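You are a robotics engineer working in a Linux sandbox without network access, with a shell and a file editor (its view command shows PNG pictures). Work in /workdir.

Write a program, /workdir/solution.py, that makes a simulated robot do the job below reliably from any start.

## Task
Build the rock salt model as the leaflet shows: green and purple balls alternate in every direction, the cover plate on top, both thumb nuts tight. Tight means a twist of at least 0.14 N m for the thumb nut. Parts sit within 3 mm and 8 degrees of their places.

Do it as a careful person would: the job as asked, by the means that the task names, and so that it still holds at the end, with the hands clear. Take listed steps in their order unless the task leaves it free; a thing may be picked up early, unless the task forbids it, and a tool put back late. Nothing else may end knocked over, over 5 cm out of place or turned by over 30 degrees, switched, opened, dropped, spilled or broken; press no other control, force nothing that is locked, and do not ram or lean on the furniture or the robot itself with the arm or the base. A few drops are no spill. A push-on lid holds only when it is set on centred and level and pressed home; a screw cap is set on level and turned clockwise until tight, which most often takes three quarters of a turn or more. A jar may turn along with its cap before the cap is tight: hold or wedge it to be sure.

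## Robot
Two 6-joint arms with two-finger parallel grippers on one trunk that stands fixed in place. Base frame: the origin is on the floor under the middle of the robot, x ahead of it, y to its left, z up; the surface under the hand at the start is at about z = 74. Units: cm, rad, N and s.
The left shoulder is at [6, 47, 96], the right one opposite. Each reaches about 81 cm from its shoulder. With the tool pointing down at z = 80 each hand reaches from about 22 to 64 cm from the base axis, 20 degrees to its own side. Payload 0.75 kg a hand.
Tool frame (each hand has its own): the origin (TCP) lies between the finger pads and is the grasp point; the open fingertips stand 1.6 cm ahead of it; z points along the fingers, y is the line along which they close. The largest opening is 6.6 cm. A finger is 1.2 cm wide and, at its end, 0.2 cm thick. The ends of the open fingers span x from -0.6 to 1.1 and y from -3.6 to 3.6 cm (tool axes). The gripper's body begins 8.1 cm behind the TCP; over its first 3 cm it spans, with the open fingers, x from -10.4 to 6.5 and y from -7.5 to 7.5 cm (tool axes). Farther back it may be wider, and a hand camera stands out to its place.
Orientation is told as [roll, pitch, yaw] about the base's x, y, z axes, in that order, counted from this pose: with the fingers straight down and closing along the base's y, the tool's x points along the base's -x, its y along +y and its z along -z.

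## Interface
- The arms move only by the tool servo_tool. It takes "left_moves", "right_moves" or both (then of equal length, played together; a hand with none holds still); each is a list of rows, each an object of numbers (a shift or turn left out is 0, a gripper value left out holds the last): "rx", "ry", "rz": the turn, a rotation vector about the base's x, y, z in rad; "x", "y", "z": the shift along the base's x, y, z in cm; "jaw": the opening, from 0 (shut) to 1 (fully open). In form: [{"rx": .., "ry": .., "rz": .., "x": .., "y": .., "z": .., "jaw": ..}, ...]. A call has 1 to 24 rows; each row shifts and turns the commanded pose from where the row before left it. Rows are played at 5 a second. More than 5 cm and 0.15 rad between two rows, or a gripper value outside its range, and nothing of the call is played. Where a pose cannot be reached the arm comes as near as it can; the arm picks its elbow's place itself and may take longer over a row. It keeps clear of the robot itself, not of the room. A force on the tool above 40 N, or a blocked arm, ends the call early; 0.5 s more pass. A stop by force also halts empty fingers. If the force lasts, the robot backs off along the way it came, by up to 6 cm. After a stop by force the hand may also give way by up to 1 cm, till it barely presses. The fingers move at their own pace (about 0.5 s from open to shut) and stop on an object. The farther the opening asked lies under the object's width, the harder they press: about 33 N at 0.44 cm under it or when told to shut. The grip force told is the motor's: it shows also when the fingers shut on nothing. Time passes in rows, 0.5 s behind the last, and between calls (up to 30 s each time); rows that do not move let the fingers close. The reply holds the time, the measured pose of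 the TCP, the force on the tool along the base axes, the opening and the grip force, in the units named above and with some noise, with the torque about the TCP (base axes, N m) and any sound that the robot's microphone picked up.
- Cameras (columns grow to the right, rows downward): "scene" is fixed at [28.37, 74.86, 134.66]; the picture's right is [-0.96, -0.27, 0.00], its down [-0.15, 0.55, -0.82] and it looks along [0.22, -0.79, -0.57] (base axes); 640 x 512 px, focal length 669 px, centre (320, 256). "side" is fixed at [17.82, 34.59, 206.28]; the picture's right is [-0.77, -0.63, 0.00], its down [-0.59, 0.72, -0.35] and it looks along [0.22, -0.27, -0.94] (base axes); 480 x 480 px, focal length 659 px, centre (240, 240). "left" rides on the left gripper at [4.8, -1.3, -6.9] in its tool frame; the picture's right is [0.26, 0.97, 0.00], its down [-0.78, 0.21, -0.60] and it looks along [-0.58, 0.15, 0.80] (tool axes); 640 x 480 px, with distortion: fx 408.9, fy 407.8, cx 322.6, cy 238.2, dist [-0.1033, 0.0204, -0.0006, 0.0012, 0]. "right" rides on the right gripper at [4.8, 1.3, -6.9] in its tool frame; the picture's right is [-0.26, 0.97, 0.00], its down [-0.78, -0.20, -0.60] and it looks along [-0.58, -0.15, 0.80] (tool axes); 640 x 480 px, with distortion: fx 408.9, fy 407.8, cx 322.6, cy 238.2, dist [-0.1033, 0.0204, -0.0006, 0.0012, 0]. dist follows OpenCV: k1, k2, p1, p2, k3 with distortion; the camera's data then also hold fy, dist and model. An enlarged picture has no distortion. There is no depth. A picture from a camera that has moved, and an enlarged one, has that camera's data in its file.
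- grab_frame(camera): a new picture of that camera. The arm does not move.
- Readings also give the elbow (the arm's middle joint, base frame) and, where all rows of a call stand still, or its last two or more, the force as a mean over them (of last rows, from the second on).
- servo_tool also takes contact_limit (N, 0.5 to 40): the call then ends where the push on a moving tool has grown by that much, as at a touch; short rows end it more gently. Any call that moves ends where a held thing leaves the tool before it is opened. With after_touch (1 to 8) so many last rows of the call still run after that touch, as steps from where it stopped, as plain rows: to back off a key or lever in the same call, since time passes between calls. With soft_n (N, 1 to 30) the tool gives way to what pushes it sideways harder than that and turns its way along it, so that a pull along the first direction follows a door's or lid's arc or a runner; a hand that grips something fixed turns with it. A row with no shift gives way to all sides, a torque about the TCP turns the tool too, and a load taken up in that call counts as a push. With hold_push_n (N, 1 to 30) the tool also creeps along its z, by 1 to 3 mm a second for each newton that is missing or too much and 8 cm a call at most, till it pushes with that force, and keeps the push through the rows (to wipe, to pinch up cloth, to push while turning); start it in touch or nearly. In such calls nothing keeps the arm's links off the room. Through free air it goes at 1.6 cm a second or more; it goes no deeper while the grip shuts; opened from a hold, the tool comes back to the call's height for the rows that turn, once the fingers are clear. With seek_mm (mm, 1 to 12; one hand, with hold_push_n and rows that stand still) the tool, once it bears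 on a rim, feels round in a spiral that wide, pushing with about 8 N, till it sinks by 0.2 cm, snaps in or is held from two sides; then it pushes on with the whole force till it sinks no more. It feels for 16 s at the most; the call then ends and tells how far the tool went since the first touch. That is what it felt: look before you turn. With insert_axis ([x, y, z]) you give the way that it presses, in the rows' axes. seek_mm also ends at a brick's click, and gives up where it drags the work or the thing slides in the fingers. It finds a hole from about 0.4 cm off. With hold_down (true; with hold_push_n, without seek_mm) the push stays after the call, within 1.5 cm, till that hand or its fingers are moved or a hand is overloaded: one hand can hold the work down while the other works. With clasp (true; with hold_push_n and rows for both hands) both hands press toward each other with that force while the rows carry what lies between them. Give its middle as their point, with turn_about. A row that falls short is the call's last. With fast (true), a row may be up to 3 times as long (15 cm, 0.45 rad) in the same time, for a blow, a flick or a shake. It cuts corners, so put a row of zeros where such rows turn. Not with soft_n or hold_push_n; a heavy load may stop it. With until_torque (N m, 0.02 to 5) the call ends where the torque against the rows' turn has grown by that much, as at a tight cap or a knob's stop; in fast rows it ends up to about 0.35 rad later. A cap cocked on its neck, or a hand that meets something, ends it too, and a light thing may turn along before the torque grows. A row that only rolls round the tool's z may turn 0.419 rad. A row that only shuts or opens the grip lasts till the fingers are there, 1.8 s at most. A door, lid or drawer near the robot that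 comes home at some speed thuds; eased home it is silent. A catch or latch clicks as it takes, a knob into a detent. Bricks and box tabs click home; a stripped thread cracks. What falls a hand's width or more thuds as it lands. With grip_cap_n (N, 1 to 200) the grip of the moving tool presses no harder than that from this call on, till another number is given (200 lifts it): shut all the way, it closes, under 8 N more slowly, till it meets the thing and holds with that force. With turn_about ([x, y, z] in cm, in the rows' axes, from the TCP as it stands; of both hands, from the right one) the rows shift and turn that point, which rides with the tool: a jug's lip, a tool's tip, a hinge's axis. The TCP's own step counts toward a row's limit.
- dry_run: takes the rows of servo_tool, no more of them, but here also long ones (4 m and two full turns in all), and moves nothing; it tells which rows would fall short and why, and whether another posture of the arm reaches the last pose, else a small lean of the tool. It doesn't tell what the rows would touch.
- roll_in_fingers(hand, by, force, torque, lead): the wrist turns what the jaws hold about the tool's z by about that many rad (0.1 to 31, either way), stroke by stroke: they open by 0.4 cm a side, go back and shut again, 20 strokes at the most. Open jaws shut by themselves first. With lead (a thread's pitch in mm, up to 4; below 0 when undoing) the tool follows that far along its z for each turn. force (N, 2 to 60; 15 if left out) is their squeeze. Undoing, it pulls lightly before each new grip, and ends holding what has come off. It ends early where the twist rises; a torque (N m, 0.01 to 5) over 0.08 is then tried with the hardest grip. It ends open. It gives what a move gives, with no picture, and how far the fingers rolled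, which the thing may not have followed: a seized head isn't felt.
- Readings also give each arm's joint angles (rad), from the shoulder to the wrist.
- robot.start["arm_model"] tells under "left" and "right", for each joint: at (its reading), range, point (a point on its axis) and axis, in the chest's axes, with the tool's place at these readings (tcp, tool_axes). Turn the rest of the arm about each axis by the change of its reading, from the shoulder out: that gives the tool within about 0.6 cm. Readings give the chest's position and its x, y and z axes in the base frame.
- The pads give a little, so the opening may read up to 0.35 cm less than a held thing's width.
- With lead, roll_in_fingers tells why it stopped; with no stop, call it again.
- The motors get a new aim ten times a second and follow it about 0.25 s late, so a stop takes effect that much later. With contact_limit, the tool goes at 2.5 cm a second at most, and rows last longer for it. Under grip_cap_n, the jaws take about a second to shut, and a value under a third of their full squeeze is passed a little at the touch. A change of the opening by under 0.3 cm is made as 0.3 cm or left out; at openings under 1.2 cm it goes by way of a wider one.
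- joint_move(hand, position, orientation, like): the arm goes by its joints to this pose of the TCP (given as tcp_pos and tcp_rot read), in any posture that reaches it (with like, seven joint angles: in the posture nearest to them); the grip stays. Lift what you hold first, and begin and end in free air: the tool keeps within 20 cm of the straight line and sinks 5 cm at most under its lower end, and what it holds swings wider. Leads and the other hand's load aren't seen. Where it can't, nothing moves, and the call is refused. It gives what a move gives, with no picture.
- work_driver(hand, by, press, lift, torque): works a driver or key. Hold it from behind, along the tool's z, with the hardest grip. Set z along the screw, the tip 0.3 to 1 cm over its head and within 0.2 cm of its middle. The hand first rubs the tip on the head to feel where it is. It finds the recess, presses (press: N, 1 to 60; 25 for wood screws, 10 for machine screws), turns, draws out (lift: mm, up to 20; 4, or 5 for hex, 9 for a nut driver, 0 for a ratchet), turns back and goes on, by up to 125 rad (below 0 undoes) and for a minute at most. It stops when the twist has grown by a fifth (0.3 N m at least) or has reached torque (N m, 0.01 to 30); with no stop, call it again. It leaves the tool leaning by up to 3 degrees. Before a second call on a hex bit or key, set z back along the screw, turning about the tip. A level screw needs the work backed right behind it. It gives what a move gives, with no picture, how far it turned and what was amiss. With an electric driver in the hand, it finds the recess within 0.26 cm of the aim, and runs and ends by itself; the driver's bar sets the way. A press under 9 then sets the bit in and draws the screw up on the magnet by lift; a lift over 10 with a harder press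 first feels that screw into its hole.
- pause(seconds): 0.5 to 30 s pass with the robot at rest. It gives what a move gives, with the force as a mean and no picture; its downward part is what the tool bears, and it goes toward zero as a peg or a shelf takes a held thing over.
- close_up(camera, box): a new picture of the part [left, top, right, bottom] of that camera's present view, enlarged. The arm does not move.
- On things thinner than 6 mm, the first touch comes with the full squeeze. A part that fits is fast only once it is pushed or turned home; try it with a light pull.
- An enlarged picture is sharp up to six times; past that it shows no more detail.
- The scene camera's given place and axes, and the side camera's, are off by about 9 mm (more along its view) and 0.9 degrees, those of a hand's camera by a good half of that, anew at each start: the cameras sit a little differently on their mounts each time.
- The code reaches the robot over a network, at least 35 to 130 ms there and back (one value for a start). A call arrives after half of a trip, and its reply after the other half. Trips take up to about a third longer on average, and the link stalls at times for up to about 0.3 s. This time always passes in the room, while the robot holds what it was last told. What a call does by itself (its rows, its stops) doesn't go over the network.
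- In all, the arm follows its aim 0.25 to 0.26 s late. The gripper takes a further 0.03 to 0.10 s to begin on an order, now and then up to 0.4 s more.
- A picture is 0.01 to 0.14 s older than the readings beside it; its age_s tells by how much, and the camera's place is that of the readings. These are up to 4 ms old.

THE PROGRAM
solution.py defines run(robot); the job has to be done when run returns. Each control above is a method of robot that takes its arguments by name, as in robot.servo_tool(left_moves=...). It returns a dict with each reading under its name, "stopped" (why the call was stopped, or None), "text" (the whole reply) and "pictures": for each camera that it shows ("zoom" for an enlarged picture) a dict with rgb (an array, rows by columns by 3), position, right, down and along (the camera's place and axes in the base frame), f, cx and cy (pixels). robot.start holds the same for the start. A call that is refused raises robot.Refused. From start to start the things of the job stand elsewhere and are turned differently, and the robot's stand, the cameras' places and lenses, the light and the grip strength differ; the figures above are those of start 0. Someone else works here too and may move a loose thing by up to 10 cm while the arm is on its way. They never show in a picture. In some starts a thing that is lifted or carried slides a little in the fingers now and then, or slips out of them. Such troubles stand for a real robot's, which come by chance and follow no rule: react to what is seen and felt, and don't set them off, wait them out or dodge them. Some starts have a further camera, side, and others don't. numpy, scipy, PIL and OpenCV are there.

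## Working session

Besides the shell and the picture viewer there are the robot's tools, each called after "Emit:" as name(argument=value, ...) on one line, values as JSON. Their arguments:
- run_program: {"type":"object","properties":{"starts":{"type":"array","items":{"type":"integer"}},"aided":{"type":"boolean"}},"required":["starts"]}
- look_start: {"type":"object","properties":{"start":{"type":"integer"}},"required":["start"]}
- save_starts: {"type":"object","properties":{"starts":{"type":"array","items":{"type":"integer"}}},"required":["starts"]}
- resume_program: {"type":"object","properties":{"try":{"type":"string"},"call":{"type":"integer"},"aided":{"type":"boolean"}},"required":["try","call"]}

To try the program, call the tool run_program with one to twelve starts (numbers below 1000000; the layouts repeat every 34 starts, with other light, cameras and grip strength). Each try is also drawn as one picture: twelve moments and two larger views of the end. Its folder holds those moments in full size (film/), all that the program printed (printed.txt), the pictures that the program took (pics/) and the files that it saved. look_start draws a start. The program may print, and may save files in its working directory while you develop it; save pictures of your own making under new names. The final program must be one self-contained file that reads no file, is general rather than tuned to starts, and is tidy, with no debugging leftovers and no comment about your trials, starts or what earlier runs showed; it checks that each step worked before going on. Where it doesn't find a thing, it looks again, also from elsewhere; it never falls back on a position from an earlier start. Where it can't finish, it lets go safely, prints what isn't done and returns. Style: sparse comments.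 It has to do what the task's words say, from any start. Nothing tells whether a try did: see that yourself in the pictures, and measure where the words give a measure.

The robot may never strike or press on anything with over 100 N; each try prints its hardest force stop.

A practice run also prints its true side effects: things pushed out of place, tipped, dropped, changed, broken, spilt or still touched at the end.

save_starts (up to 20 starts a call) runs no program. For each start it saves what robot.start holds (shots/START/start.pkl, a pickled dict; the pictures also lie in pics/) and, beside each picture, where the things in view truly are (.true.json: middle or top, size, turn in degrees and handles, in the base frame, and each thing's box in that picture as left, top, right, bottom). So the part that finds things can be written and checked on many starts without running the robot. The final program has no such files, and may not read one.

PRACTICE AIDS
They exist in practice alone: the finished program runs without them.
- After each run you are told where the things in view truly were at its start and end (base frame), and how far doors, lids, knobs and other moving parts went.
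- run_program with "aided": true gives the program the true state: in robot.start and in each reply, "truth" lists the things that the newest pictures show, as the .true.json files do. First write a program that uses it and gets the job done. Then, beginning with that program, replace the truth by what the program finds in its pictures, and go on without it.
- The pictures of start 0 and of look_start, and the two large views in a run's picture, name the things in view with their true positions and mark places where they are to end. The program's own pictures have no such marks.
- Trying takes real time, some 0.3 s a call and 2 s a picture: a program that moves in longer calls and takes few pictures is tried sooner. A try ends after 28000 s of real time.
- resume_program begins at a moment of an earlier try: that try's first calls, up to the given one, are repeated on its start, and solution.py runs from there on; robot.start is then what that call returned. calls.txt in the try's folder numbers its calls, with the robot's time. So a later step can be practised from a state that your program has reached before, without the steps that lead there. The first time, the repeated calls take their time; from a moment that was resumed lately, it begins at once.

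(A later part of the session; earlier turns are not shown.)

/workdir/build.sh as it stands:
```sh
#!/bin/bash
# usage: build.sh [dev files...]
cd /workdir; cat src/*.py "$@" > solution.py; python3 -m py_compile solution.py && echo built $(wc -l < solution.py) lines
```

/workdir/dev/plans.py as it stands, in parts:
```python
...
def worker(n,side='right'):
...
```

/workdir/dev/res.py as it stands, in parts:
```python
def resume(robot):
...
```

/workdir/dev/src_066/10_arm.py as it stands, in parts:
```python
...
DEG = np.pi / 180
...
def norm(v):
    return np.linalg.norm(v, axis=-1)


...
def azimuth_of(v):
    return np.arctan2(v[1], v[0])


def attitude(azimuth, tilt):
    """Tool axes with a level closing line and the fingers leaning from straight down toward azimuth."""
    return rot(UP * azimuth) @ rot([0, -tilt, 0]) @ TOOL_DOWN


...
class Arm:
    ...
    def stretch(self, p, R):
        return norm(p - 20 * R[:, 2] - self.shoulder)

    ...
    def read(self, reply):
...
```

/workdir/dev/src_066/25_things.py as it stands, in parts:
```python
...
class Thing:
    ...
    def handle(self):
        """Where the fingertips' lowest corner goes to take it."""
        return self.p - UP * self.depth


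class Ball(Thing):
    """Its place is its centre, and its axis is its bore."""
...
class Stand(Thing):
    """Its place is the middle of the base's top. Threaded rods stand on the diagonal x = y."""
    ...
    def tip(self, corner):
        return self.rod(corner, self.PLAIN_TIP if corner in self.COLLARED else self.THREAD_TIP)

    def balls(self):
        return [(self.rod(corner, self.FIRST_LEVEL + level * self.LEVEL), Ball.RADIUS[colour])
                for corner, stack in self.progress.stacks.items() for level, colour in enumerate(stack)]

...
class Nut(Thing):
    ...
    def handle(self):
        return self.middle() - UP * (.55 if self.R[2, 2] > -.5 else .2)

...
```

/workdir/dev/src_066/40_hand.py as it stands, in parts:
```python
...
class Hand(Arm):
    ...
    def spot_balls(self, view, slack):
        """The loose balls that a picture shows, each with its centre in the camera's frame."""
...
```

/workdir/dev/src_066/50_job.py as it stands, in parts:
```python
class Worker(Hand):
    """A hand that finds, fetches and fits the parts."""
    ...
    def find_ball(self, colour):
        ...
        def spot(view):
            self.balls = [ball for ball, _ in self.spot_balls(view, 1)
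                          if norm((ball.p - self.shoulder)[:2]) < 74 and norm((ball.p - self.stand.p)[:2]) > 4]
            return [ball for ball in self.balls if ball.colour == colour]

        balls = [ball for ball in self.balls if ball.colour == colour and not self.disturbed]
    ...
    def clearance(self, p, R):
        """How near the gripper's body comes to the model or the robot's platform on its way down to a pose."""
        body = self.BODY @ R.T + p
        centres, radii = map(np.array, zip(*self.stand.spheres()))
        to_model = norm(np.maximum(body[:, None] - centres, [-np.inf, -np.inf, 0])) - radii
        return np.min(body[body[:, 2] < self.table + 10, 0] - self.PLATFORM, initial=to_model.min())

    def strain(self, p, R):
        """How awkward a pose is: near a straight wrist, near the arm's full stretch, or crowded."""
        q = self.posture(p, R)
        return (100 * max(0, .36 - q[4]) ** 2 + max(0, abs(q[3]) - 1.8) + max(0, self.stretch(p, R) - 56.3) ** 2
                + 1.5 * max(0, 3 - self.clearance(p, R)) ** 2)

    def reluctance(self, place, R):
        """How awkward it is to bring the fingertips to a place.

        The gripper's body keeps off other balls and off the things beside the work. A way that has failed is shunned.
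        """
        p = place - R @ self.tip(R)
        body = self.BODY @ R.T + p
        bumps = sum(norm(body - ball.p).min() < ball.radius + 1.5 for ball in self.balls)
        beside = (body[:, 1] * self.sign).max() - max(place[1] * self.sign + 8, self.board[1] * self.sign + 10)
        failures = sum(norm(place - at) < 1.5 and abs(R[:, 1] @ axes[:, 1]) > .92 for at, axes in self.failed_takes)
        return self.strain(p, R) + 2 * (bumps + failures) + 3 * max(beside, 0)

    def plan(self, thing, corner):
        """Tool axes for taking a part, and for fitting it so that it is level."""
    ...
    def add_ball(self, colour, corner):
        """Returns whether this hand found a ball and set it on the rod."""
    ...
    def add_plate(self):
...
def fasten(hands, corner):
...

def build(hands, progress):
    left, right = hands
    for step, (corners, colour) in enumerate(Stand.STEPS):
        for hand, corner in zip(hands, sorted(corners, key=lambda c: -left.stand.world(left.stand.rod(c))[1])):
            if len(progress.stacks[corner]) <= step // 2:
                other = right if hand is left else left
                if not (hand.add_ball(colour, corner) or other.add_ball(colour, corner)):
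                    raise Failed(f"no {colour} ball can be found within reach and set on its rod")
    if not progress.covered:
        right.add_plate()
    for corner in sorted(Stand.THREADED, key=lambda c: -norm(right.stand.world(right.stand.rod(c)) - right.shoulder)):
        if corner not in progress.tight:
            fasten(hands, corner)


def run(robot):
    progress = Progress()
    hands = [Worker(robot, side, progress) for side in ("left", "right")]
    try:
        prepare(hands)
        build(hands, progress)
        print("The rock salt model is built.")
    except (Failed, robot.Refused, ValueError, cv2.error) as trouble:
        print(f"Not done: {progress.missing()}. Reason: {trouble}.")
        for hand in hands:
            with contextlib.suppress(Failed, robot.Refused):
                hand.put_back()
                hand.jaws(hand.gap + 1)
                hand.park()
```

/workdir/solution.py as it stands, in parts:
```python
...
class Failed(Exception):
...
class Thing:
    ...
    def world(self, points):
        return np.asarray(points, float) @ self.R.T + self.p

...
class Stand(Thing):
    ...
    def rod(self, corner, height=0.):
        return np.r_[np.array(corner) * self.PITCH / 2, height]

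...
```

```bash
cd /workdir && cat dev/plans.py; echo ------; cat dev/grid.py | head -50; echo -----; cat dev/e32.py
```

```text
exec(open('/workdir/dev/off.py').read())
def layout(n):
    st=pickle.load(open(f'/workdir/shots/{n}/start.pkl','rb'))
    things={}
    for f in glob.glob(f'/workdir/shots/{n}/pics/*.true.json'):
        for t in json.load(open(f))['things']:
            things[(t['name'],)+tuple(t['centre'])]=t
    return st,list(things.values())
def worker(n,side='right'):
    st,things=layout(n)
    r=Fake(); r.start=st
    pr=Progress()
    for corners,colour in Stand.STEPS:
        for c in corners: pr.stacks[c].append(colour)
    h=Worker(r,side,pr); h.stand=Stand([51.5,1,75.7],0,pr)
    balls=[t['centre'] for t in things if 'ball' in t['name'] and t['centre'][1]*h.sign>0]
    h.board=np.r_[np.mean(balls,0)[:2],77]
    return h,things
def report(h,thing):
    take,fit=h.plan(thing,(0,0) if isinstance(thing,Plate) else (1,1))
    g=lambda z: np.r_[thing.handle()[:2],thing.handle()[2]+z]
    tip=h.tip(take)
    look=g(4.5)-3*take[:,2]*[1,1,0]-take@tip
    return azimuth_of(take[:,2])/DEG,np.arccos(-take[2,2])/DEG,h.clearance(g(0)-take@tip,take),h.clearance(look,take),h.stretch(g(0)-take@tip,take)
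if __name__=='__main__':
  for n in range(34):
    h,things=worker(n)
    s=f'{n:2d}'
    for t in things:
        if t['name']=='cover plate':
            p=Plate(np.r_[t['centre'][:2],76.4],wrap(t['yaw']*DEG,np.pi/2))
        elif t['name']=='thumb nut': p=Nut(np.r_[t['centre'][:2],76.2])
        else: continue
        s+=' | %s (%.0f,%.0f) az %3.0f t %2.0f cr %.1f/%.1f st %.1f'%((t['name'][6:9],*t['centre'][:2])+report(h,p))
    print(s,flush=True)
------
__name__='x'
exec(open('/workdir/dev/plans.py').read())
h,things=worker(10)
mode=sys.argv[1]
if mode=='plate':
  for y in (-8,-11,-14):
    for x in (58,60,62,64,66,68):
        s=f'({x},{y})'
        for yaw in (-20,-10,0,10,20):
            pts=np.array([[a,b,0] for a in np.linspace(-3,3,7) for b in np.linspace(-8.5,8.5,18)])@rot(UP*yaw*DEG).T+[x,y,0]
            if (np.abs(pts[:,:2]-[51.5,1]).max(1)<6.5).any(): s+=' |   overlap            '; continue
            az,t,c0,c1,st=report(h,Plate([x,y,76.4],yaw*DEG))
            s+=' | %3.0f/%2.0f %4.1f %4.1f %4.1f%s'%(az,t,c0,c1,st,'!' if min(c0,c1)<.3 or st>58.8 else ' ')
        print(s,flush=True)
else:
  h.progress.covered=True
  for y in (-2,-4,-6,-8,-10):
    s=f'y={y:3d}'
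    for x in (58,60,62,64,66,68):
        az,t,c0,c1,st=report(h,Nut([x,y,76.2]))
        s+=' | %d: %3.0f/%2.0f %4.1f %4.1f %4.1f%s'%(x,az,t,c0,c1,st,'!' if min(c0,c1)<.3 or st>58.8 else ' ')
    print(s,flush=True)
-----

# deliberate ball drops
_pick2 = Worker.pick
DROPPED = set()
def truth_balls(robot):
    robot.grab_frame(camera='scene')
    return [(t['name'][0], t['centre'], t['tilt']) for t in things(robot, 'ball') if t['tilt'] > 3 and t['centre'][2] < 77.5 or t['centre'][2] < 76.1]
def pick(s, thing, R):
    r = _pick2(s, thing, R)
    rng = np.random.default_rng(int(abs(s.cal[3]) * 1e7) % 1000)
    key = (s.side, getattr(thing, 'colour', None))
    if r and key not in DROPPED and key[1] == ('green', 'purple')[int(rng.integers(2))] and not globals().get('ST'):
        DROPPED.add(key)
        s.move(s.pose()[0] + np.r_[rng.uniform(-.7, .7, 2), rng.uniform(0, 5)], R)
        s.jaws(6.6); s.robot.pause(seconds=3); s.move(s.pose()[0] + UP * 5, R)
        log('#%d DROP' % s.robot.n, key, truth_balls(s.robot))
        return False
    return r
Worker.pick = pick
def stop(s): raise Failed('end of test')
Worker.add_plate = stop
```

```bash
cd /workdir && cat > /tmp/pl.py <<'E'
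__name__='x'
exec(open('/workdir/dev/plans.py').read())
h,things=worker(713%34)
h.progress.stacks[(1,-1)].pop(); h.progress.stacks[(1,1)].pop(); h.progress.stacks[(-1,-1)].pop()
g=Ball('green',[54.7,-16.2,77.2])
for place in ([61,-7,75.08],[60.7,-7.3,75.08],[60,-10,75.08],[62,-12,75.08]):
  for known in ([],[g]):
    h.balls=known
    b=Ball('purple',place)
    take,fit=h.plan(b,(1,-1))
    p=b.handle()-take@h.tip(take)
    body=h.BODY@take.T+p
    print(place,len(known),'az %.0f tilt %.0f'%(azimuth_of(take[:,2])/DEG,np.arccos(-take[2,2])/DEG),'to green %.1f'%(norm(body-g.p).min()-2.04),'clear %.1f'%h.clearance(p,take),'stretch %.1f'%h.stretch(p,take),'rel %.1f'%h.reluctance(b.handle(),take))
E
python3 /tmp/pl.py
```

```text
[61, -7, 75.08] 0 az 50 tilt 38 to green -0.4 clear 3.1 stretch 56.0 rel 0.0
[61, -7, 75.08] 1 az 50 tilt 38 to green -0.4 clear 3.1 stretch 56.0 rel 2.0
[60.7, -7.3, 75.08] 0 az 50 tilt 36 to green -0.2 clear 3.2 stretch 56.1 rel 0.0
[60.7, -7.3, 75.08] 1 az 50 tilt 36 to green -0.2 clear 3.2 stretch 56.1 rel 2.0
[60, -10, 75.08] 0 az 30 tilt 34 to green 1.1 clear 3.2 stretch 54.2 rel 0.0
[60, -10, 75.08] 1 az 20 tilt 32 to green 1.6 clear 2.4 stretch 55.2 rel 0.5
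[62, -12, 75.08] 0 az 10 tilt 34 to green 1.0 clear 3.2 stretch 55.7 rel 0.0
[62, -12, 75.08] 1 az 70 tilt 40 to green 1.6 clear 10.8 stretch 56.4 rel 0.0
```

```bash
cd /workdir && cat >> /tmp/pl.py <<'E'
h.balls=[g]; b=Ball('purple',[60.9,-7.2,75.08])
for az in range(10,101,10):
    s='%3d'%az
    for t in (26,32,38,42,46):
        R=attitude(az*DEG,t*DEG); p=b.handle()-R@h.tip(R); body=h.BODY@R.T+p
        s+=' | g%5.1f c%4.1f s%4.1f n%5.1f'%(norm(body-g.p).min()-2.04,h.clearance(p,R),h.stretch(p,R),h.strain(p,R))
    print(s)
E
python3 /tmp/pl.py | tail -10
```

```text
 10 | g  3.2 c-0.9 s60.1 n 37.5 | g  2.9 c-0.9 s58.4 n 27.6 | g  2.0 c-1.4 s56.9 n 30.0 | g  1.5 c-1.1 s55.9 n 25.6 | g  0.9 c-0.7 s55.1 n 20.7
 20 | g  2.0 c 0.0 s59.5 n 23.4 | g  1.4 c-0.1 s57.6 n 16.0 | g  1.0 c 0.2 s55.9 n 12.1 | g  0.9 c 0.2 s54.9 n 11.5 | g  1.0 c 0.1 s53.9 n 13.0
 30 | g  1.4 c 0.9 s59.2 n 15.1 | g  0.3 c 0.9 s57.2 n  7.3 | g -0.5 c 0.8 s55.4 n  7.0 | g -0.9 c 1.0 s54.3 n  6.3 | g -0.8 c 1.3 s53.3 n  7.3
 40 | g  1.6 c 1.3 s59.1 n 12.6 | g  0.5 c 1.5 s57.2 n  4.3 | g -0.5 c 2.0 s55.4 n  1.6 | g -1.0 c 2.4 s54.3 n  1.1 | g -1.0 c 2.6 s53.3 n  4.0
 50 | g  1.7 c 1.9 s59.4 n 11.4 | g  0.6 c 2.6 s57.5 n  1.7 | g -0.4 c 3.3 s55.8 n  0.0 | g -0.9 c 3.7 s54.7 n  0.0 | g -1.0 c 4.0 s53.8 n  0.4
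 60 | g  1.7 c 3.1 s60.0 n 13.5 | g  0.6 c 3.9 s58.2 n  3.8 | g -0.5 c 4.6 s56.7 n  0.1 | g -1.0 c 5.0 s55.7 n  0.0 | g -1.1 c 5.5 s54.8 n  0.0
 70 | g  1.5 c 4.4 s60.8 n 20.3 | g  0.4 c 5.2 s59.3 n  8.9 | g -0.6 c 5.9 s57.9 n  2.6 | g -1.1 c 6.4 s57.1 n  0.7 | g -1.2 c 6.9 s56.4 n  0.0
 80 | g  1.3 c 5.6 s61.9 n 30.9 | g  0.3 c 6.5 s60.6 n 18.6 | g -0.6 c 7.3 s59.5 n 10.4 | g -1.0 c 7.8 s58.9 n  6.7 | g -0.9 c 8.3 s58.3 n  4.1
 90 | g  1.9 c 6.2 s63.1 n 46.3 | g  1.3 c 7.2 s62.2 n 34.6 | g  0.8 c 8.2 s61.4 n 25.9 | g  0.8 c 8.8 s60.9 n 21.5 | g  0.9 c 9.3 s60.6 n 18.2
100 | g  3.1 c 6.9 s64.5 n 67.1 | g  2.8 c 7.9 s63.9 n 57.8 | g  2.0 c 8.9 s63.4 n 50.9 | g  1.5 c 9.6 s63.2 n 47.6 | g  0.9 c10.1 s63.0 n 45.1
```

```bash
cd /workdir && cat > /tmp/cmpb.py <<'E'
import sys
__name__='x'
exec(open('/workdir/dev/plans.py').read())
old=Worker.reluctance
def new(self, place, R):
    p = place - R @ self.tip(R)
    body = self.BODY @ R.T + p
    bumps = sum(max(0, ball.radius + 1.5 - norm(body - ball.p).min()) ** 2 for ball in self.balls)
    beside = (body[:, 1] * self.sign).max() - max(place[1] * self.sign + 8, self.board[1] * self.sign + 10)
    failures = sum(norm(place - at) < 1.5 and abs(R[:, 1] @ axes[:, 1]) > .92 for at, axes in self.failed_takes)
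    return self.strain(p, R) + 2 * (bumps + failures) + 3 * max(beside, 0)
for n in map(int,sys.argv[1:]):
  for side in ('left','right'):
    h,things=worker(n,side)
    for c in h.progress.stacks: h.progress.stacks[c]=[]
    h.balls=[Ball('green' if 'chloride' in t['name'] else 'purple',t['centre']) for t in things if 'ball' in t['name'] and t['centre'][1]*h.sign>0]
    s=f'{n:2d}{side[0]}'
    for corners,colour in Stand.STEPS:
        c=sorted(corners,key=lambda c:-c[1])[side=='right']
        b=min([b for b in h.balls if b.colour==colour],key=lambda b:norm(b.p-h.shoulder)); h.balls.remove(b)
        out=[]
        for f in (old,new):
            Worker.reluctance=f
            R,_=h.plan(b,c); p=b.handle()-R@h.tip(R); body=h.BODY@R.T+p
            out.append('%d/%d g%.1f'%(round(azimuth_of(R[:,2])/DEG),round(np.arccos(-R[2,2])/DEG),min([norm(body-o.p).min()-o.radius for o in h.balls],default=9)))
        if out[0]!=out[1] or float(out[0].split('g')[1])<1.5: s+=' | '+colour[0]+' '+out[0]+' -> '+out[1]
        for k in corners: h.progress.stacks[k].append(colour)
    print(s,flush=True)
E
nproc; seq 0 33 | timeout 560 xargs -P $(nproc) -n 2 env OMP_NUM_THREADS=1 OPENBLAS_NUM_THREADS=1 python3 /tmp/cmpb.py > /tmp/cmpb.txt; sort -n /tmp/cmpb.txt | awk 'NF>1'; wc -l /tmp/cmpb.txt
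```

```text
2
41 /tmp/cmpb.txt
```

```bash
cd /workdir && todo=$(for n in $(seq 0 33); do grep -q -E "^ ?${n}r" /tmp/cmpb.txt || echo $n; done); echo $todo; echo $todo | timeout 570 xargs -P 2 -n 1 env OMP_NUM_THREADS=1 OPENBLAS_NUM_THREADS=1 python3 /tmp/cmpb.py > /tmp/cmpb2.txt; sort -n /tmp/cmpb2.txt | awk 'NF>1'; wc -l /tmp/cmpb2.txt
python3 - <<'E'
p='/workdir/src/50_job.py'
s=open(p).read()
a='''        bumps = sum(norm(body - ball.p).min() < ball.radius + 1.5 for ball in self.balls)
'''
b='''        bumps = sum(max(0, ball.radius + 1.5 - norm(body - ball.p).min()) ** 2 for ball in self.balls)
'''
assert a in s; s=s.replace(a,b)
a='''            self.balls = [ball for ball, _ in self.spot_balls(view, 1)
                          if norm((ball.p - self.shoulder)[:2]) < 74 and norm((ball.p - self.stand.p)[:2]) > 4]
            return [ball for ball in self.balls if ball.colour == colour]
'''
b='''            shown = [ball for ball, _ in self.spot_balls(view, 1)
                     if norm((ball.p - self.shoulder)[:2]) < 74 and norm((ball.p - self.stand.p)[:2]) > 4]
            self.balls = shown + [ball for ball in self.balls if all(norm(ball.p - new.p) > 2 for new in shown)]
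            return [ball for ball in shown if ball.colour == colour]
'''
assert a in s; s=s.replace(a,b)
open(p,'w').write(s)
E
./build.sh; python3 /tmp/pl.py | head -8
```

```text
20 21 22 23 24 25 26 27 28 29 30 31 32 33
28 /tmp/cmpb2.txt
built 1643 lines
[61, -7, 75.08] 0 az 50 tilt 38 to green -0.4 clear 3.1 stretch 56.0 rel 0.0
[61, -7, 75.08] 1 az 50 tilt 34 to green 0.3 clear 2.7 stretch 57.1 rel 3.7
[60.7, -7.3, 75.08] 0 az 50 tilt 36 to green -0.2 clear 3.2 stretch 56.1 rel 0.0
[60.7, -7.3, 75.08] 1 az 50 tilt 32 to green 0.5 clear 2.7 stretch 57.3 rel 3.1
[60, -10, 75.08] 0 az 30 tilt 34 to green 1.1 clear 3.2 stretch 54.2 rel 0.0
[60, -10, 75.08] 1 az 30 tilt 32 to green 1.2 clear 3.1 stretch 54.8 rel 0.1
[62, -12, 75.08] 0 az 10 tilt 34 to green 1.0 clear 3.2 stretch 55.7 rel 0.0
[62, -12, 75.08] 1 az 10 tilt 32 to green 1.1 clear 3.3 stretch 56.3 rel 0.3
```

```bash
cd /workdir && python3 - <<'E'
p='/workdir/src/50_job.py'
s=open(p).read()
i=s.index('def build(hands, progress):'); j=s.index('def run(robot):')
oldbuild=s[i:j]
new='''def build(hands):
    left, right = hands
    for corners, colour in Stand.STEPS:
        corners = sorted(corners, key=lambda c: -left.stand.world(left.stand.rod(c))[1])
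        for hand, other, corner in zip(hands, (right, left), corners):
            if not (hand.add_ball(colour, corner) or other.add_ball(colour, corner)):
                raise Failed(f"no {colour} ball can be found within reach and set on its rod")
    left.balls, right.balls = [], []
    right.add_plate()
    for corner in sorted(Stand.THREADED, key=lambda c: -norm(right.stand.world(right.stand.rod(c)) - right.shoulder)):
        fasten(hands, corner)


'''
s=s[:i]+new+s[j:]
assert 'build(hands, progress)' in s
s=s.replace('build(hands, progress)','build(hands)')
open(p,'w').write(s)
open('/workdir/dev/resume.py','a').write('\n'+oldbuild.replace('def build(hands, progress):','def build(hands):\n    progress = hands[0].progress'))
E
./build.sh && sed -n '/^def prepare/,$p' solution.py && awk 'length>120' solution.py | wc -l
./build.sh dev/hook.py dev/full.py dev/e32.py
```

```text
built 1641 lines
def prepare(hands):
    for hand in hands:
        hand.stand = hands[0].stand
        if not any(hand.survey() for _ in range(3)):
            raise Failed(f"the {hand.side} hand can't make sense of its pictures")
        hand.park()


def fasten(hands, corner):
    left, right = hands
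    progress = right.progress
    for _ in range(3):
        fetcher = next((hand for hand in (right, left, right) if hand.add_nut(corner)), None)
        if not fetcher:
            raise Failed("no thumb nut can be found within reach and set on its rod")
        turner = max(hands, key=lambda hand: len(hand.sweep(corner)) + 2 * (hand is right))
        if turner is not fetcher:
            fetcher.park()
        tight = turner.tighten(corner)
        turner.park()
        if tight:
            progress.tight.append(corner)
            return
        del progress.nuts[corner]
    raise Failed("a thumb nut doesn't stay on its rod")


def build(hands):
    left, right = hands
    for corners, colour in Stand.STEPS:
        corners = sorted(corners, key=lambda c: -left.stand.world(left.stand.rod(c))[1])
        for hand, other, corner in zip(hands, (right, left), corners):
            if not (hand.add_ball(colour, corner) or other.add_ball(colour, corner)):
                raise Failed(f"no {colour} ball can be found within reach and set on its rod")
    left.balls, right.balls = [], []
    right.add_plate()
    for corner in sorted(Stand.THREADED, key=lambda c: -norm(right.stand.world(right.stand.rod(c)) - right.shoulder)):
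        fasten(hands, corner)


def run(robot):
    progress = Progress()
    hands = [Worker(robot, side, progress) for side in ("left", "right")]
    try:
        prepare(hands)
        build(hands)
        print("The rock salt model is built.")
    except (Failed, robot.Refused, ValueError, cv2.error) as trouble:
        print(f"Not done: {progress.missing()}. Reason: {trouble}.")
        for hand in hands:
            with contextlib.suppress(Failed, robot.Refused):
                hand.put_back()
                hand.jaws(hand.gap + 1)
                hand.park()
0
built 1769 lines
```

Emit:
run_program(starts=[713,717,718,719,720,721], aided=true)

```text
start 713: the program ran to its end; ended at 895 s after 600 calls; force stops 0; side effects: none; picture: runs/067_start713/film.png
truly, at the start (base frame, cm): sodium ball middle [56.0, -22.1, 76.3], turned -77.0 degrees; sodium ball middle [51.4, -29.3, 76.3], turned -77.0 degrees; chloride ball middle [57.4, -27.9, 77.2], turned -77.0 degrees; chloride ball middle [54.7, -16.2, 77.2], turned -77.0 degrees; sodium ball middle [48.6, -17.6, 76.3], turned -77.0 degrees; sodium ball middle [52.0, 16.0, 76.3], turned -112.0 degrees; chloride ball middle [50.0, -23.5, 77.2], turned -77.0 degrees; chloride ball middle [54.2, 21.6, 77.2], turned -112.0 degrees; sodium ball middle [46.3, 18.3, 76.3], turned -112.0 degrees; sodium ball middle [48.5, 23.9, 76.3], turned -112.0 degrees; chloride ball middle [56.4, 27.2, 77.2], turned -112.0 degrees; chloride ball middle [50.7, 29.4, 77.2], turned -112.0 degrees; cover plate middle [67.1, -21.1, 76.0], turned -99.0 degrees; thumb nut middle [68.1, -14.8, 75.5], turned 81.0 degrees; thumb nut middle [66.2, -27.4, 75.5], turned 81.0 degrees; peg board middle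 [53.0, -22.8, 75.1], turned -77.0 degrees
truly, at the end (base frame, cm): sodium ball middle [53.2, -0.7, 83.9], turned -35.0 degrees; sodium ball middle [53.2, -0.7, 77.8], turned -21.0 degrees; chloride ball middle [53.2, -0.7, 80.8], turned -33.0 degrees; chloride ball middle [49.8, -0.7, 83.9], turned -31.0 degrees; sodium ball middle [49.8, -0.6, 80.9], turned -32.0 degrees; sodium ball middle [53.2, 2.7, 80.9], turned -154.0 degrees; chloride ball middle [49.8, -0.6, 77.8], turned -71.0 degrees; chloride ball middle [53.2, 2.6, 83.9], turned -154.0 degrees; sodium ball middle [49.8, 2.7, 77.8], turned -156.0 degrees; sodium ball middle [49.9, 2.7, 83.9], turned -126.0 degrees; chloride ball middle [49.9, 2.7, 80.8], turned -156.0 degrees; chloride ball middle [53.1, 2.7, 77.8], turned -163.0 degrees; cover plate middle [67.1, -21.1, 76.0], turned -99.0 degrees; thumb nut middle [68.1, -14.8, 75.5], turned 81.0 degrees; thumb nut middle [66.2, -27.4, 75.5], turned 81.0 degrees; peg board middle [50.8, 23.0, 75.1], turned -111.0 degrees
Not done: 1 cover plate not on top, 2 thumb nuts not tight. Reason: end of test.

start 717: the program ran to its end; ended at 747 s after 503 calls; force stops 0; side effects: none; picture: runs/067_start717/film.png
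truly, at the start (base frame, cm): sodium ball middle [52.6, -19.6, 76.3], turned -64.0 degrees; sodium ball middle [49.6, -27.7, 76.3], turned -64.0 degrees; chloride ball middle [55.2, -25.0, 77.2], turned -64.0 degrees; chloride ball middle [50.0, -14.2, 77.2], turned -64.0 degrees; sodium ball middle [44.4, -16.9, 76.3], turned -64.0 degrees; sodium ball middle [52.7, 16.6, 76.3], turned -67.0 degrees; chloride ball middle [47.0, -22.3, 77.2], turned -64.0 degrees; chloride ball middle [50.4, 22.1, 77.2], turned -67.0 degrees; sodium ball middle [47.0, 14.2, 76.3], turned -67.0 degrees; sodium ball middle [44.7, 19.7, 76.3], turned -67.0 degrees; chloride ball middle [48.0, 27.6, 77.2], turned -67.0 degrees; chloride ball middle [42.3, 25.2, 77.2], turned -67.0 degrees; cover plate middle [65.2, -17.9, 76.0], turned -97.0 degrees; thumb nut middle [65.9, -11.5, 75.5], turned 83.0 degrees; thumb nut middle [64.4, -24.3, 75.5], turned 83.0 degrees; lattice stand middle [51.5, 1.0, 80.9], turned -90.0 degrees
truly, at the end (base frame, cm): sodium ball middle [53.2, -0.7, 83.9], turned -21.0 degrees; sodium ball middle [53.1, -0.6, 77.8], turned -11.0 degrees; chloride ball middle [53.1, -0.7, 80.8], turned -20.0 degrees; chloride ball middle [49.8, -0.6, 83.9], turned -19.0 degrees; sodium ball middle [49.9, -0.7, 80.9], turned -22.0 degrees; sodium ball middle [49.9, 2.7, 83.9], turned -114.0 degrees; chloride ball middle [49.8, -0.6, 77.8], turned -16.0 degrees; chloride ball middle [49.8, 2.7, 80.8], turned -112.0 degrees; sodium ball middle [53.2, 2.8, 80.9], turned -101.0 degrees; sodium ball middle [49.8, 2.7, 77.8], turned -73.0 degrees; chloride ball middle [53.2, 2.7, 77.8], turned -120.0 degrees; chloride ball middle [53.1, 2.7, 83.9], turned -109.0 degrees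; cover plate middle [65.2, -17.9, 76.0], turned -97.0 degrees; thumb nut middle [65.9, -11.5, 75.5], turned 83.0 degrees; thumb nut middle [64.4, -24.3, 75.5], turned 83.0 degrees; peg board middle [47.0, 21.3, 75.1], turned -68.0 degrees
Not done: 1 cover plate not on top, 2 thumb nuts not tight. Reason: end of test.

start 718: the program ran to its end; ended at 818 s after 532 calls; force stops 0; side effects: none; picture: runs/067_start718/film.png
truly, at the start (base frame, cm): sodium ball middle [52.2, -24.1, 76.3], turned -129.0 degrees; sodium ball middle [43.6, -24.9, 76.3], turned -129.0 degrees; chloride ball middle [48.4, -28.8, 77.2], turned -129.0 degrees; chloride ball middle [55.9, -19.4, 77.2], turned -129.0 degrees; sodium ball middle [51.1, -15.5, 76.3], turned -129.0 degrees; sodium ball middle [52.8, 18.2, 76.3], turned -79.0 degrees; chloride ball middle [47.3, -20.2, 77.2], turned -129.0 degrees; chloride ball middle [51.6, 24.1, 77.2], turned -79.0 degrees; sodium ball middle [46.7, 17.0, 76.3], turned -79.0 degrees; sodium ball middle [45.5, 22.8, 76.3], turned -79.0 degrees; chloride ball middle [50.4, 29.9, 77.2], turned -79.0 degrees; chloride ball middle [44.4, 28.7, 77.2], turned -79.0 degrees; cover plate middle [66.0, -18.6, 76.0], turned -90.0 degrees; thumb nut middle [66.0, -12.2, 75.5], turned 90.0 degrees; thumb nut middle [66.0, -25.0, 75.5], turned 90.0 degrees; peg board middle [49.7, -22.2, 75.1], turned -129.0 degrees
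truly, at the end (base frame, cm): sodium ball middle [53.2, -0.7, 77.8], turned -82.0 degrees; sodium ball middle [53.1, -0.7, 83.9], turned -72.0 degrees; chloride ball middle [49.8, -0.7, 77.8], turned -69.0 degrees; chloride ball middle [53.1, -0.7, 80.8], turned -84.0 degrees; sodium ball middle [49.8, -0.7, 80.9], turned -81.0 degrees; sodium ball middle [49.9, 2.7, 83.9], turned -128.0 degrees; chloride ball middle [49.8, -0.7, 83.9], turned -83.0 degrees; chloride ball middle [49.9, 2.7, 80.8], turned -125.0 degrees; sodium ball middle [53.1, 2.7, 80.9], turned -120.0 degrees; sodium ball middle [49.8, 2.7, 77.8], turned -123.0 degrees; chloride ball middle [53.1, 2.7, 77.8], turned -133.0 degrees; chloride ball middle [53.2, 2.7, 83.9], turned 111.0 degrees; cover plate middle [66.0, -18.6, 76.0], turned -90.0 degrees; thumb nut middle [66.0, -12.2, 75.5], turned 90.0 degrees; thumb nut middle [66.0, -25.0, 75.5], turned 90.0 degrees; peg board middle [48.2, 23.6, 75.1], turned -79.0 degrees
Not done: 1 cover plate not on top, 2 thumb nuts not tight. Reason: end of test.

start 719: the program ran to its end; ended at 787 s after 511 calls; force stops 0; side effects: none; picture: runs/067_start719/film.png
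truly, at the start (base frame, cm): sodium ball middle [50.2, -21.1, 76.3], turned -87.0 degrees; sodium ball middle [44.3, -27.5, 76.3], turned -87.0 degrees; chloride ball middle [50.5, -27.1, 77.2], turned -87.0 degrees; chloride ball middle [49.9, -15.2, 77.2], turned -87.0 degrees; sodium ball middle [43.7, -15.5, 76.3], turned -87.0 degrees; sodium ball middle [56.2, 20.2, 76.3], turned -80.0 degrees; chloride ball middle [44.0, -21.5, 77.2], turned -87.0 degrees; chloride ball middle [55.2, 26.1, 77.2], turned -80.0 degrees; sodium ball middle [50.1, 19.1, 76.3], turned -80.0 degrees; sodium ball middle [49.1, 25.0, 76.3], turned -80.0 degrees; chloride ball middle [54.1, 32.0, 77.2], turned -80.0 degrees; chloride ball middle [48.0, 30.9, 77.2], turned -80.0 degrees; cover plate middle [62.9, -20.5, 76.0], turned -67.0 degrees; thumb nut middle [60.4, -14.6, 75.5], turned 113.0 degrees; thumb nut middle [65.5, -26.3, 75.5], turned 113.0 degrees; peg board middle [47.1, -21.3, 75.1], turned -87.0 degrees
truly, at the end (base frame, cm): sodium ball middle [53.2, -0.7, 83.9], turned -12.0 degrees; sodium ball middle [53.2, -0.7, 77.8], turned -42.0 degrees; chloride ball middle [53.1, -0.7, 80.8], turned -35.0 degrees; chloride ball middle [49.8, -0.7, 83.9], turned -42.0 degrees; sodium ball middle [49.8, -0.6, 80.9], turned -42.0 degrees; sodium ball middle [49.8, 2.7, 83.9], turned -125.0 degrees; chloride ball middle [49.8, -0.7, 77.8], turned -53.0 degrees; chloride ball middle [53.1, 2.7, 83.9], turned -123.0 degrees; sodium ball middle [53.1, 2.7, 80.9], turned -118.0 degrees; sodium ball middle [49.8, 2.7, 77.8], turned -125.0 degrees; chloride ball middle [49.8, 2.7, 80.8], turned -121.0 degrees; chloride ball middle [53.1, 2.7, 77.8], turned 125.0 degrees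; cover plate middle [62.9, -20.5, 76.0], turned -67.0 degrees; thumb nut middle [60.4, -14.6, 75.5], turned 113.0 degrees; thumb nut middle [65.5, -26.3, 75.5], turned 113.0 degrees; peg board middle [51.7, 25.7, 75.1], turned -80.0 degrees
Not done: 1 cover plate not on top, 2 thumb nuts not tight. Reason: end of test.

start 720: the program ran to its end; ended at 992 s after 648 calls; force stops 0; side effects: none; picture: runs/067_start720/film.png
truly, at the start (base frame, cm): sodium ball middle [54.3, -18.0, 76.3], turned -100.0 degrees; sodium ball middle [47.1, -22.9, 76.3], turned -100.0 degrees; chloride ball middle [53.2, -23.9, 77.2], turned -100.0 degrees; chloride ball middle [55.3, -12.1, 77.2], turned -100.0 degrees; sodium ball middle [49.2, -11.0, 76.3], turned -100.0 degrees; sodium ball middle [57.0, 17.1, 76.3], turned -111.0 degrees; chloride ball middle [48.2, -16.9, 77.2], turned -100.0 degrees; chloride ball middle [59.2, 22.7, 77.2], turned -111.0 degrees; sodium ball middle [51.3, 19.4, 76.3], turned -111.0 degrees; sodium ball middle [53.5, 25.0, 76.3], turned -111.0 degrees; chloride ball middle [61.4, 28.3, 77.2], turned -111.0 degrees; chloride ball middle [55.7, 30.6, 77.2], turned -111.0 degrees; cover plate middle [68.7, -18.0, 76.0], turned -94.0 degrees; thumb nut middle [69.2, -11.6, 75.5], turned 86.0 degrees; thumb nut middle [68.2, -24.4, 75.5], turned 86.0 degrees; peg board middle [51.2, -17.5, 75.1], turned -100.0 degrees
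truly, at the end (base frame, cm): sodium ball middle [53.2, -0.6, 83.9], turned -66.0 degrees; sodium ball middle [53.1, -0.7, 77.8], turned -158.0 degrees; chloride ball middle [53.2, -0.6, 80.8], turned -65.0 degrees; chloride ball middle [49.8, -0.7, 83.9], turned -53.0 degrees; sodium ball middle [49.8, -0.7, 80.9], turned -54.0 degrees; sodium ball middle [53.1, 2.7, 80.9], turned -153.0 degrees; chloride ball middle [49.8, -0.6, 77.8], turned -64.0 degrees; chloride ball middle [53.2, 2.6, 77.8], turned -153.0 degrees; sodium ball middle [49.8, 2.6, 83.9], turned -173.0 degrees; sodium ball middle [49.8, 2.7, 77.8], turned -158.0 degrees; chloride ball middle [49.8, 2.7, 80.8], turned -157.0 degrees; chloride ball middle [53.2, 2.6, 83.9], turned 82.0 degrees; cover plate middle [68.7, -18.0, 76.0], turned -94.0 degrees; thumb nut middle [69.2, -11.6, 75.5], turned 86.0 degrees; thumb nut middle [68.2, -24.4, 75.5], turned 86.0 degrees; peg board middle [56.1, 24.0, 75.1], turned -113.0 degrees
Not done: 1 cover plate not on top, 2 thumb nuts not tight. Reason: end of test.

start 721: the program ran to its end; ended at 925 s after 610 calls; force stops 0; side effects: none; picture: runs/067_start721/film.png
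truly, at the start (base frame, cm): sodium ball middle [50.5, -18.2, 76.3], turned -76.0 degrees; sodium ball middle [45.9, -25.5, 76.3], turned -76.0 degrees; chloride ball middle [51.9, -24.0, 77.2], turned -76.0 degrees; chloride ball middle [49.0, -12.4, 77.2], turned -76.0 degrees; sodium ball middle [43.0, -13.9, 76.3], turned -76.0 degrees; sodium ball middle [55.6, 18.2, 76.3], turned -55.0 degrees; chloride ball middle [44.4, -19.7, 77.2], turned -76.0 degrees; chloride ball middle [52.2, 23.1, 77.2], turned -55.0 degrees; sodium ball middle [50.6, 14.6, 76.3], turned -55.0 degrees; sodium ball middle [47.1, 19.5, 76.3], turned -55.0 degrees; chloride ball middle [48.7, 28.0, 77.2], turned -55.0 degrees; chloride ball middle [43.6, 24.4, 77.2], turned -55.0 degrees; cover plate middle [65.7, -14.2, 76.0], turned -84.0 degrees; thumb nut middle [65.0, -7.9, 75.5], turned 96.0 degrees; thumb nut middle [66.4, -20.6, 75.5], turned 96.0 degrees; wash bottle middle [47.5, -40.0, 78.2], turned -99.0 degrees
truly, at the end (base frame, cm): sodium ball middle [53.1, -0.7, 83.9], turned -30.0 degrees; sodium ball middle [53.1, -0.7, 77.8], turned -31.0 degrees; chloride ball middle [53.2, -0.6, 80.8], turned -31.0 degrees; chloride ball middle [49.8, -0.7, 83.9], turned -29.0 degrees; sodium ball middle [49.8, -0.7, 80.9], turned -30.0 degrees; sodium ball middle [49.8, 2.7, 83.9], turned -100.0 degrees; chloride ball middle [49.9, -0.7, 77.8], turned -29.0 degrees; chloride ball middle [49.9, 2.6, 80.8], turned -101.0 degrees; sodium ball middle [53.1, 2.7, 80.9], turned -100.0 degrees; sodium ball middle [49.8, 2.7, 77.8], turned 172.0 degrees; chloride ball middle [53.1, 2.7, 83.9], turned -108.0 degrees; chloride ball middle [53.2, 2.7, 77.8], turned -99.0 degrees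; cover plate middle [65.7, -14.2, 76.0], turned -84.0 degrees; thumb nut middle [65.0, -7.9, 75.5], turned 96.0 degrees; thumb nut middle [66.4, -20.6, 75.5], turned 96.0 degrees; peg board middle [46.9, -19.6, 75.1], turned -76.0 degrees
Not done: 1 cover plate not on top, 2 thumb nuts not tight. Reason: end of test.
```

```bash
cd /workdir && grep -c DROP runs/067_*/log.txt; grep -h -c STOP runs/067_*/log.txt | tr '\n' ' '; ./build.sh && awk 'length>120' solution.py | wc -l; grep -n -E "open\(|pickle|truth|log\.txt" solution.py; cp solution.py dev/solution_068.py && rm -rf dev/src_068 && cp -r src dev/src_068 && md5sum solution.py
```

```text
runs/067_start713/log.txt:2
runs/067_start717/log.txt:2
runs/067_start718/log.txt:2
runs/067_start719/log.txt:2
runs/067_start720/log.txt:2
runs/067_start721/log.txt:2
0 0 0 0 0 0 built 1641 lines
0
e192c1a53acd2654c465300da1d62bd6  solution.py
```

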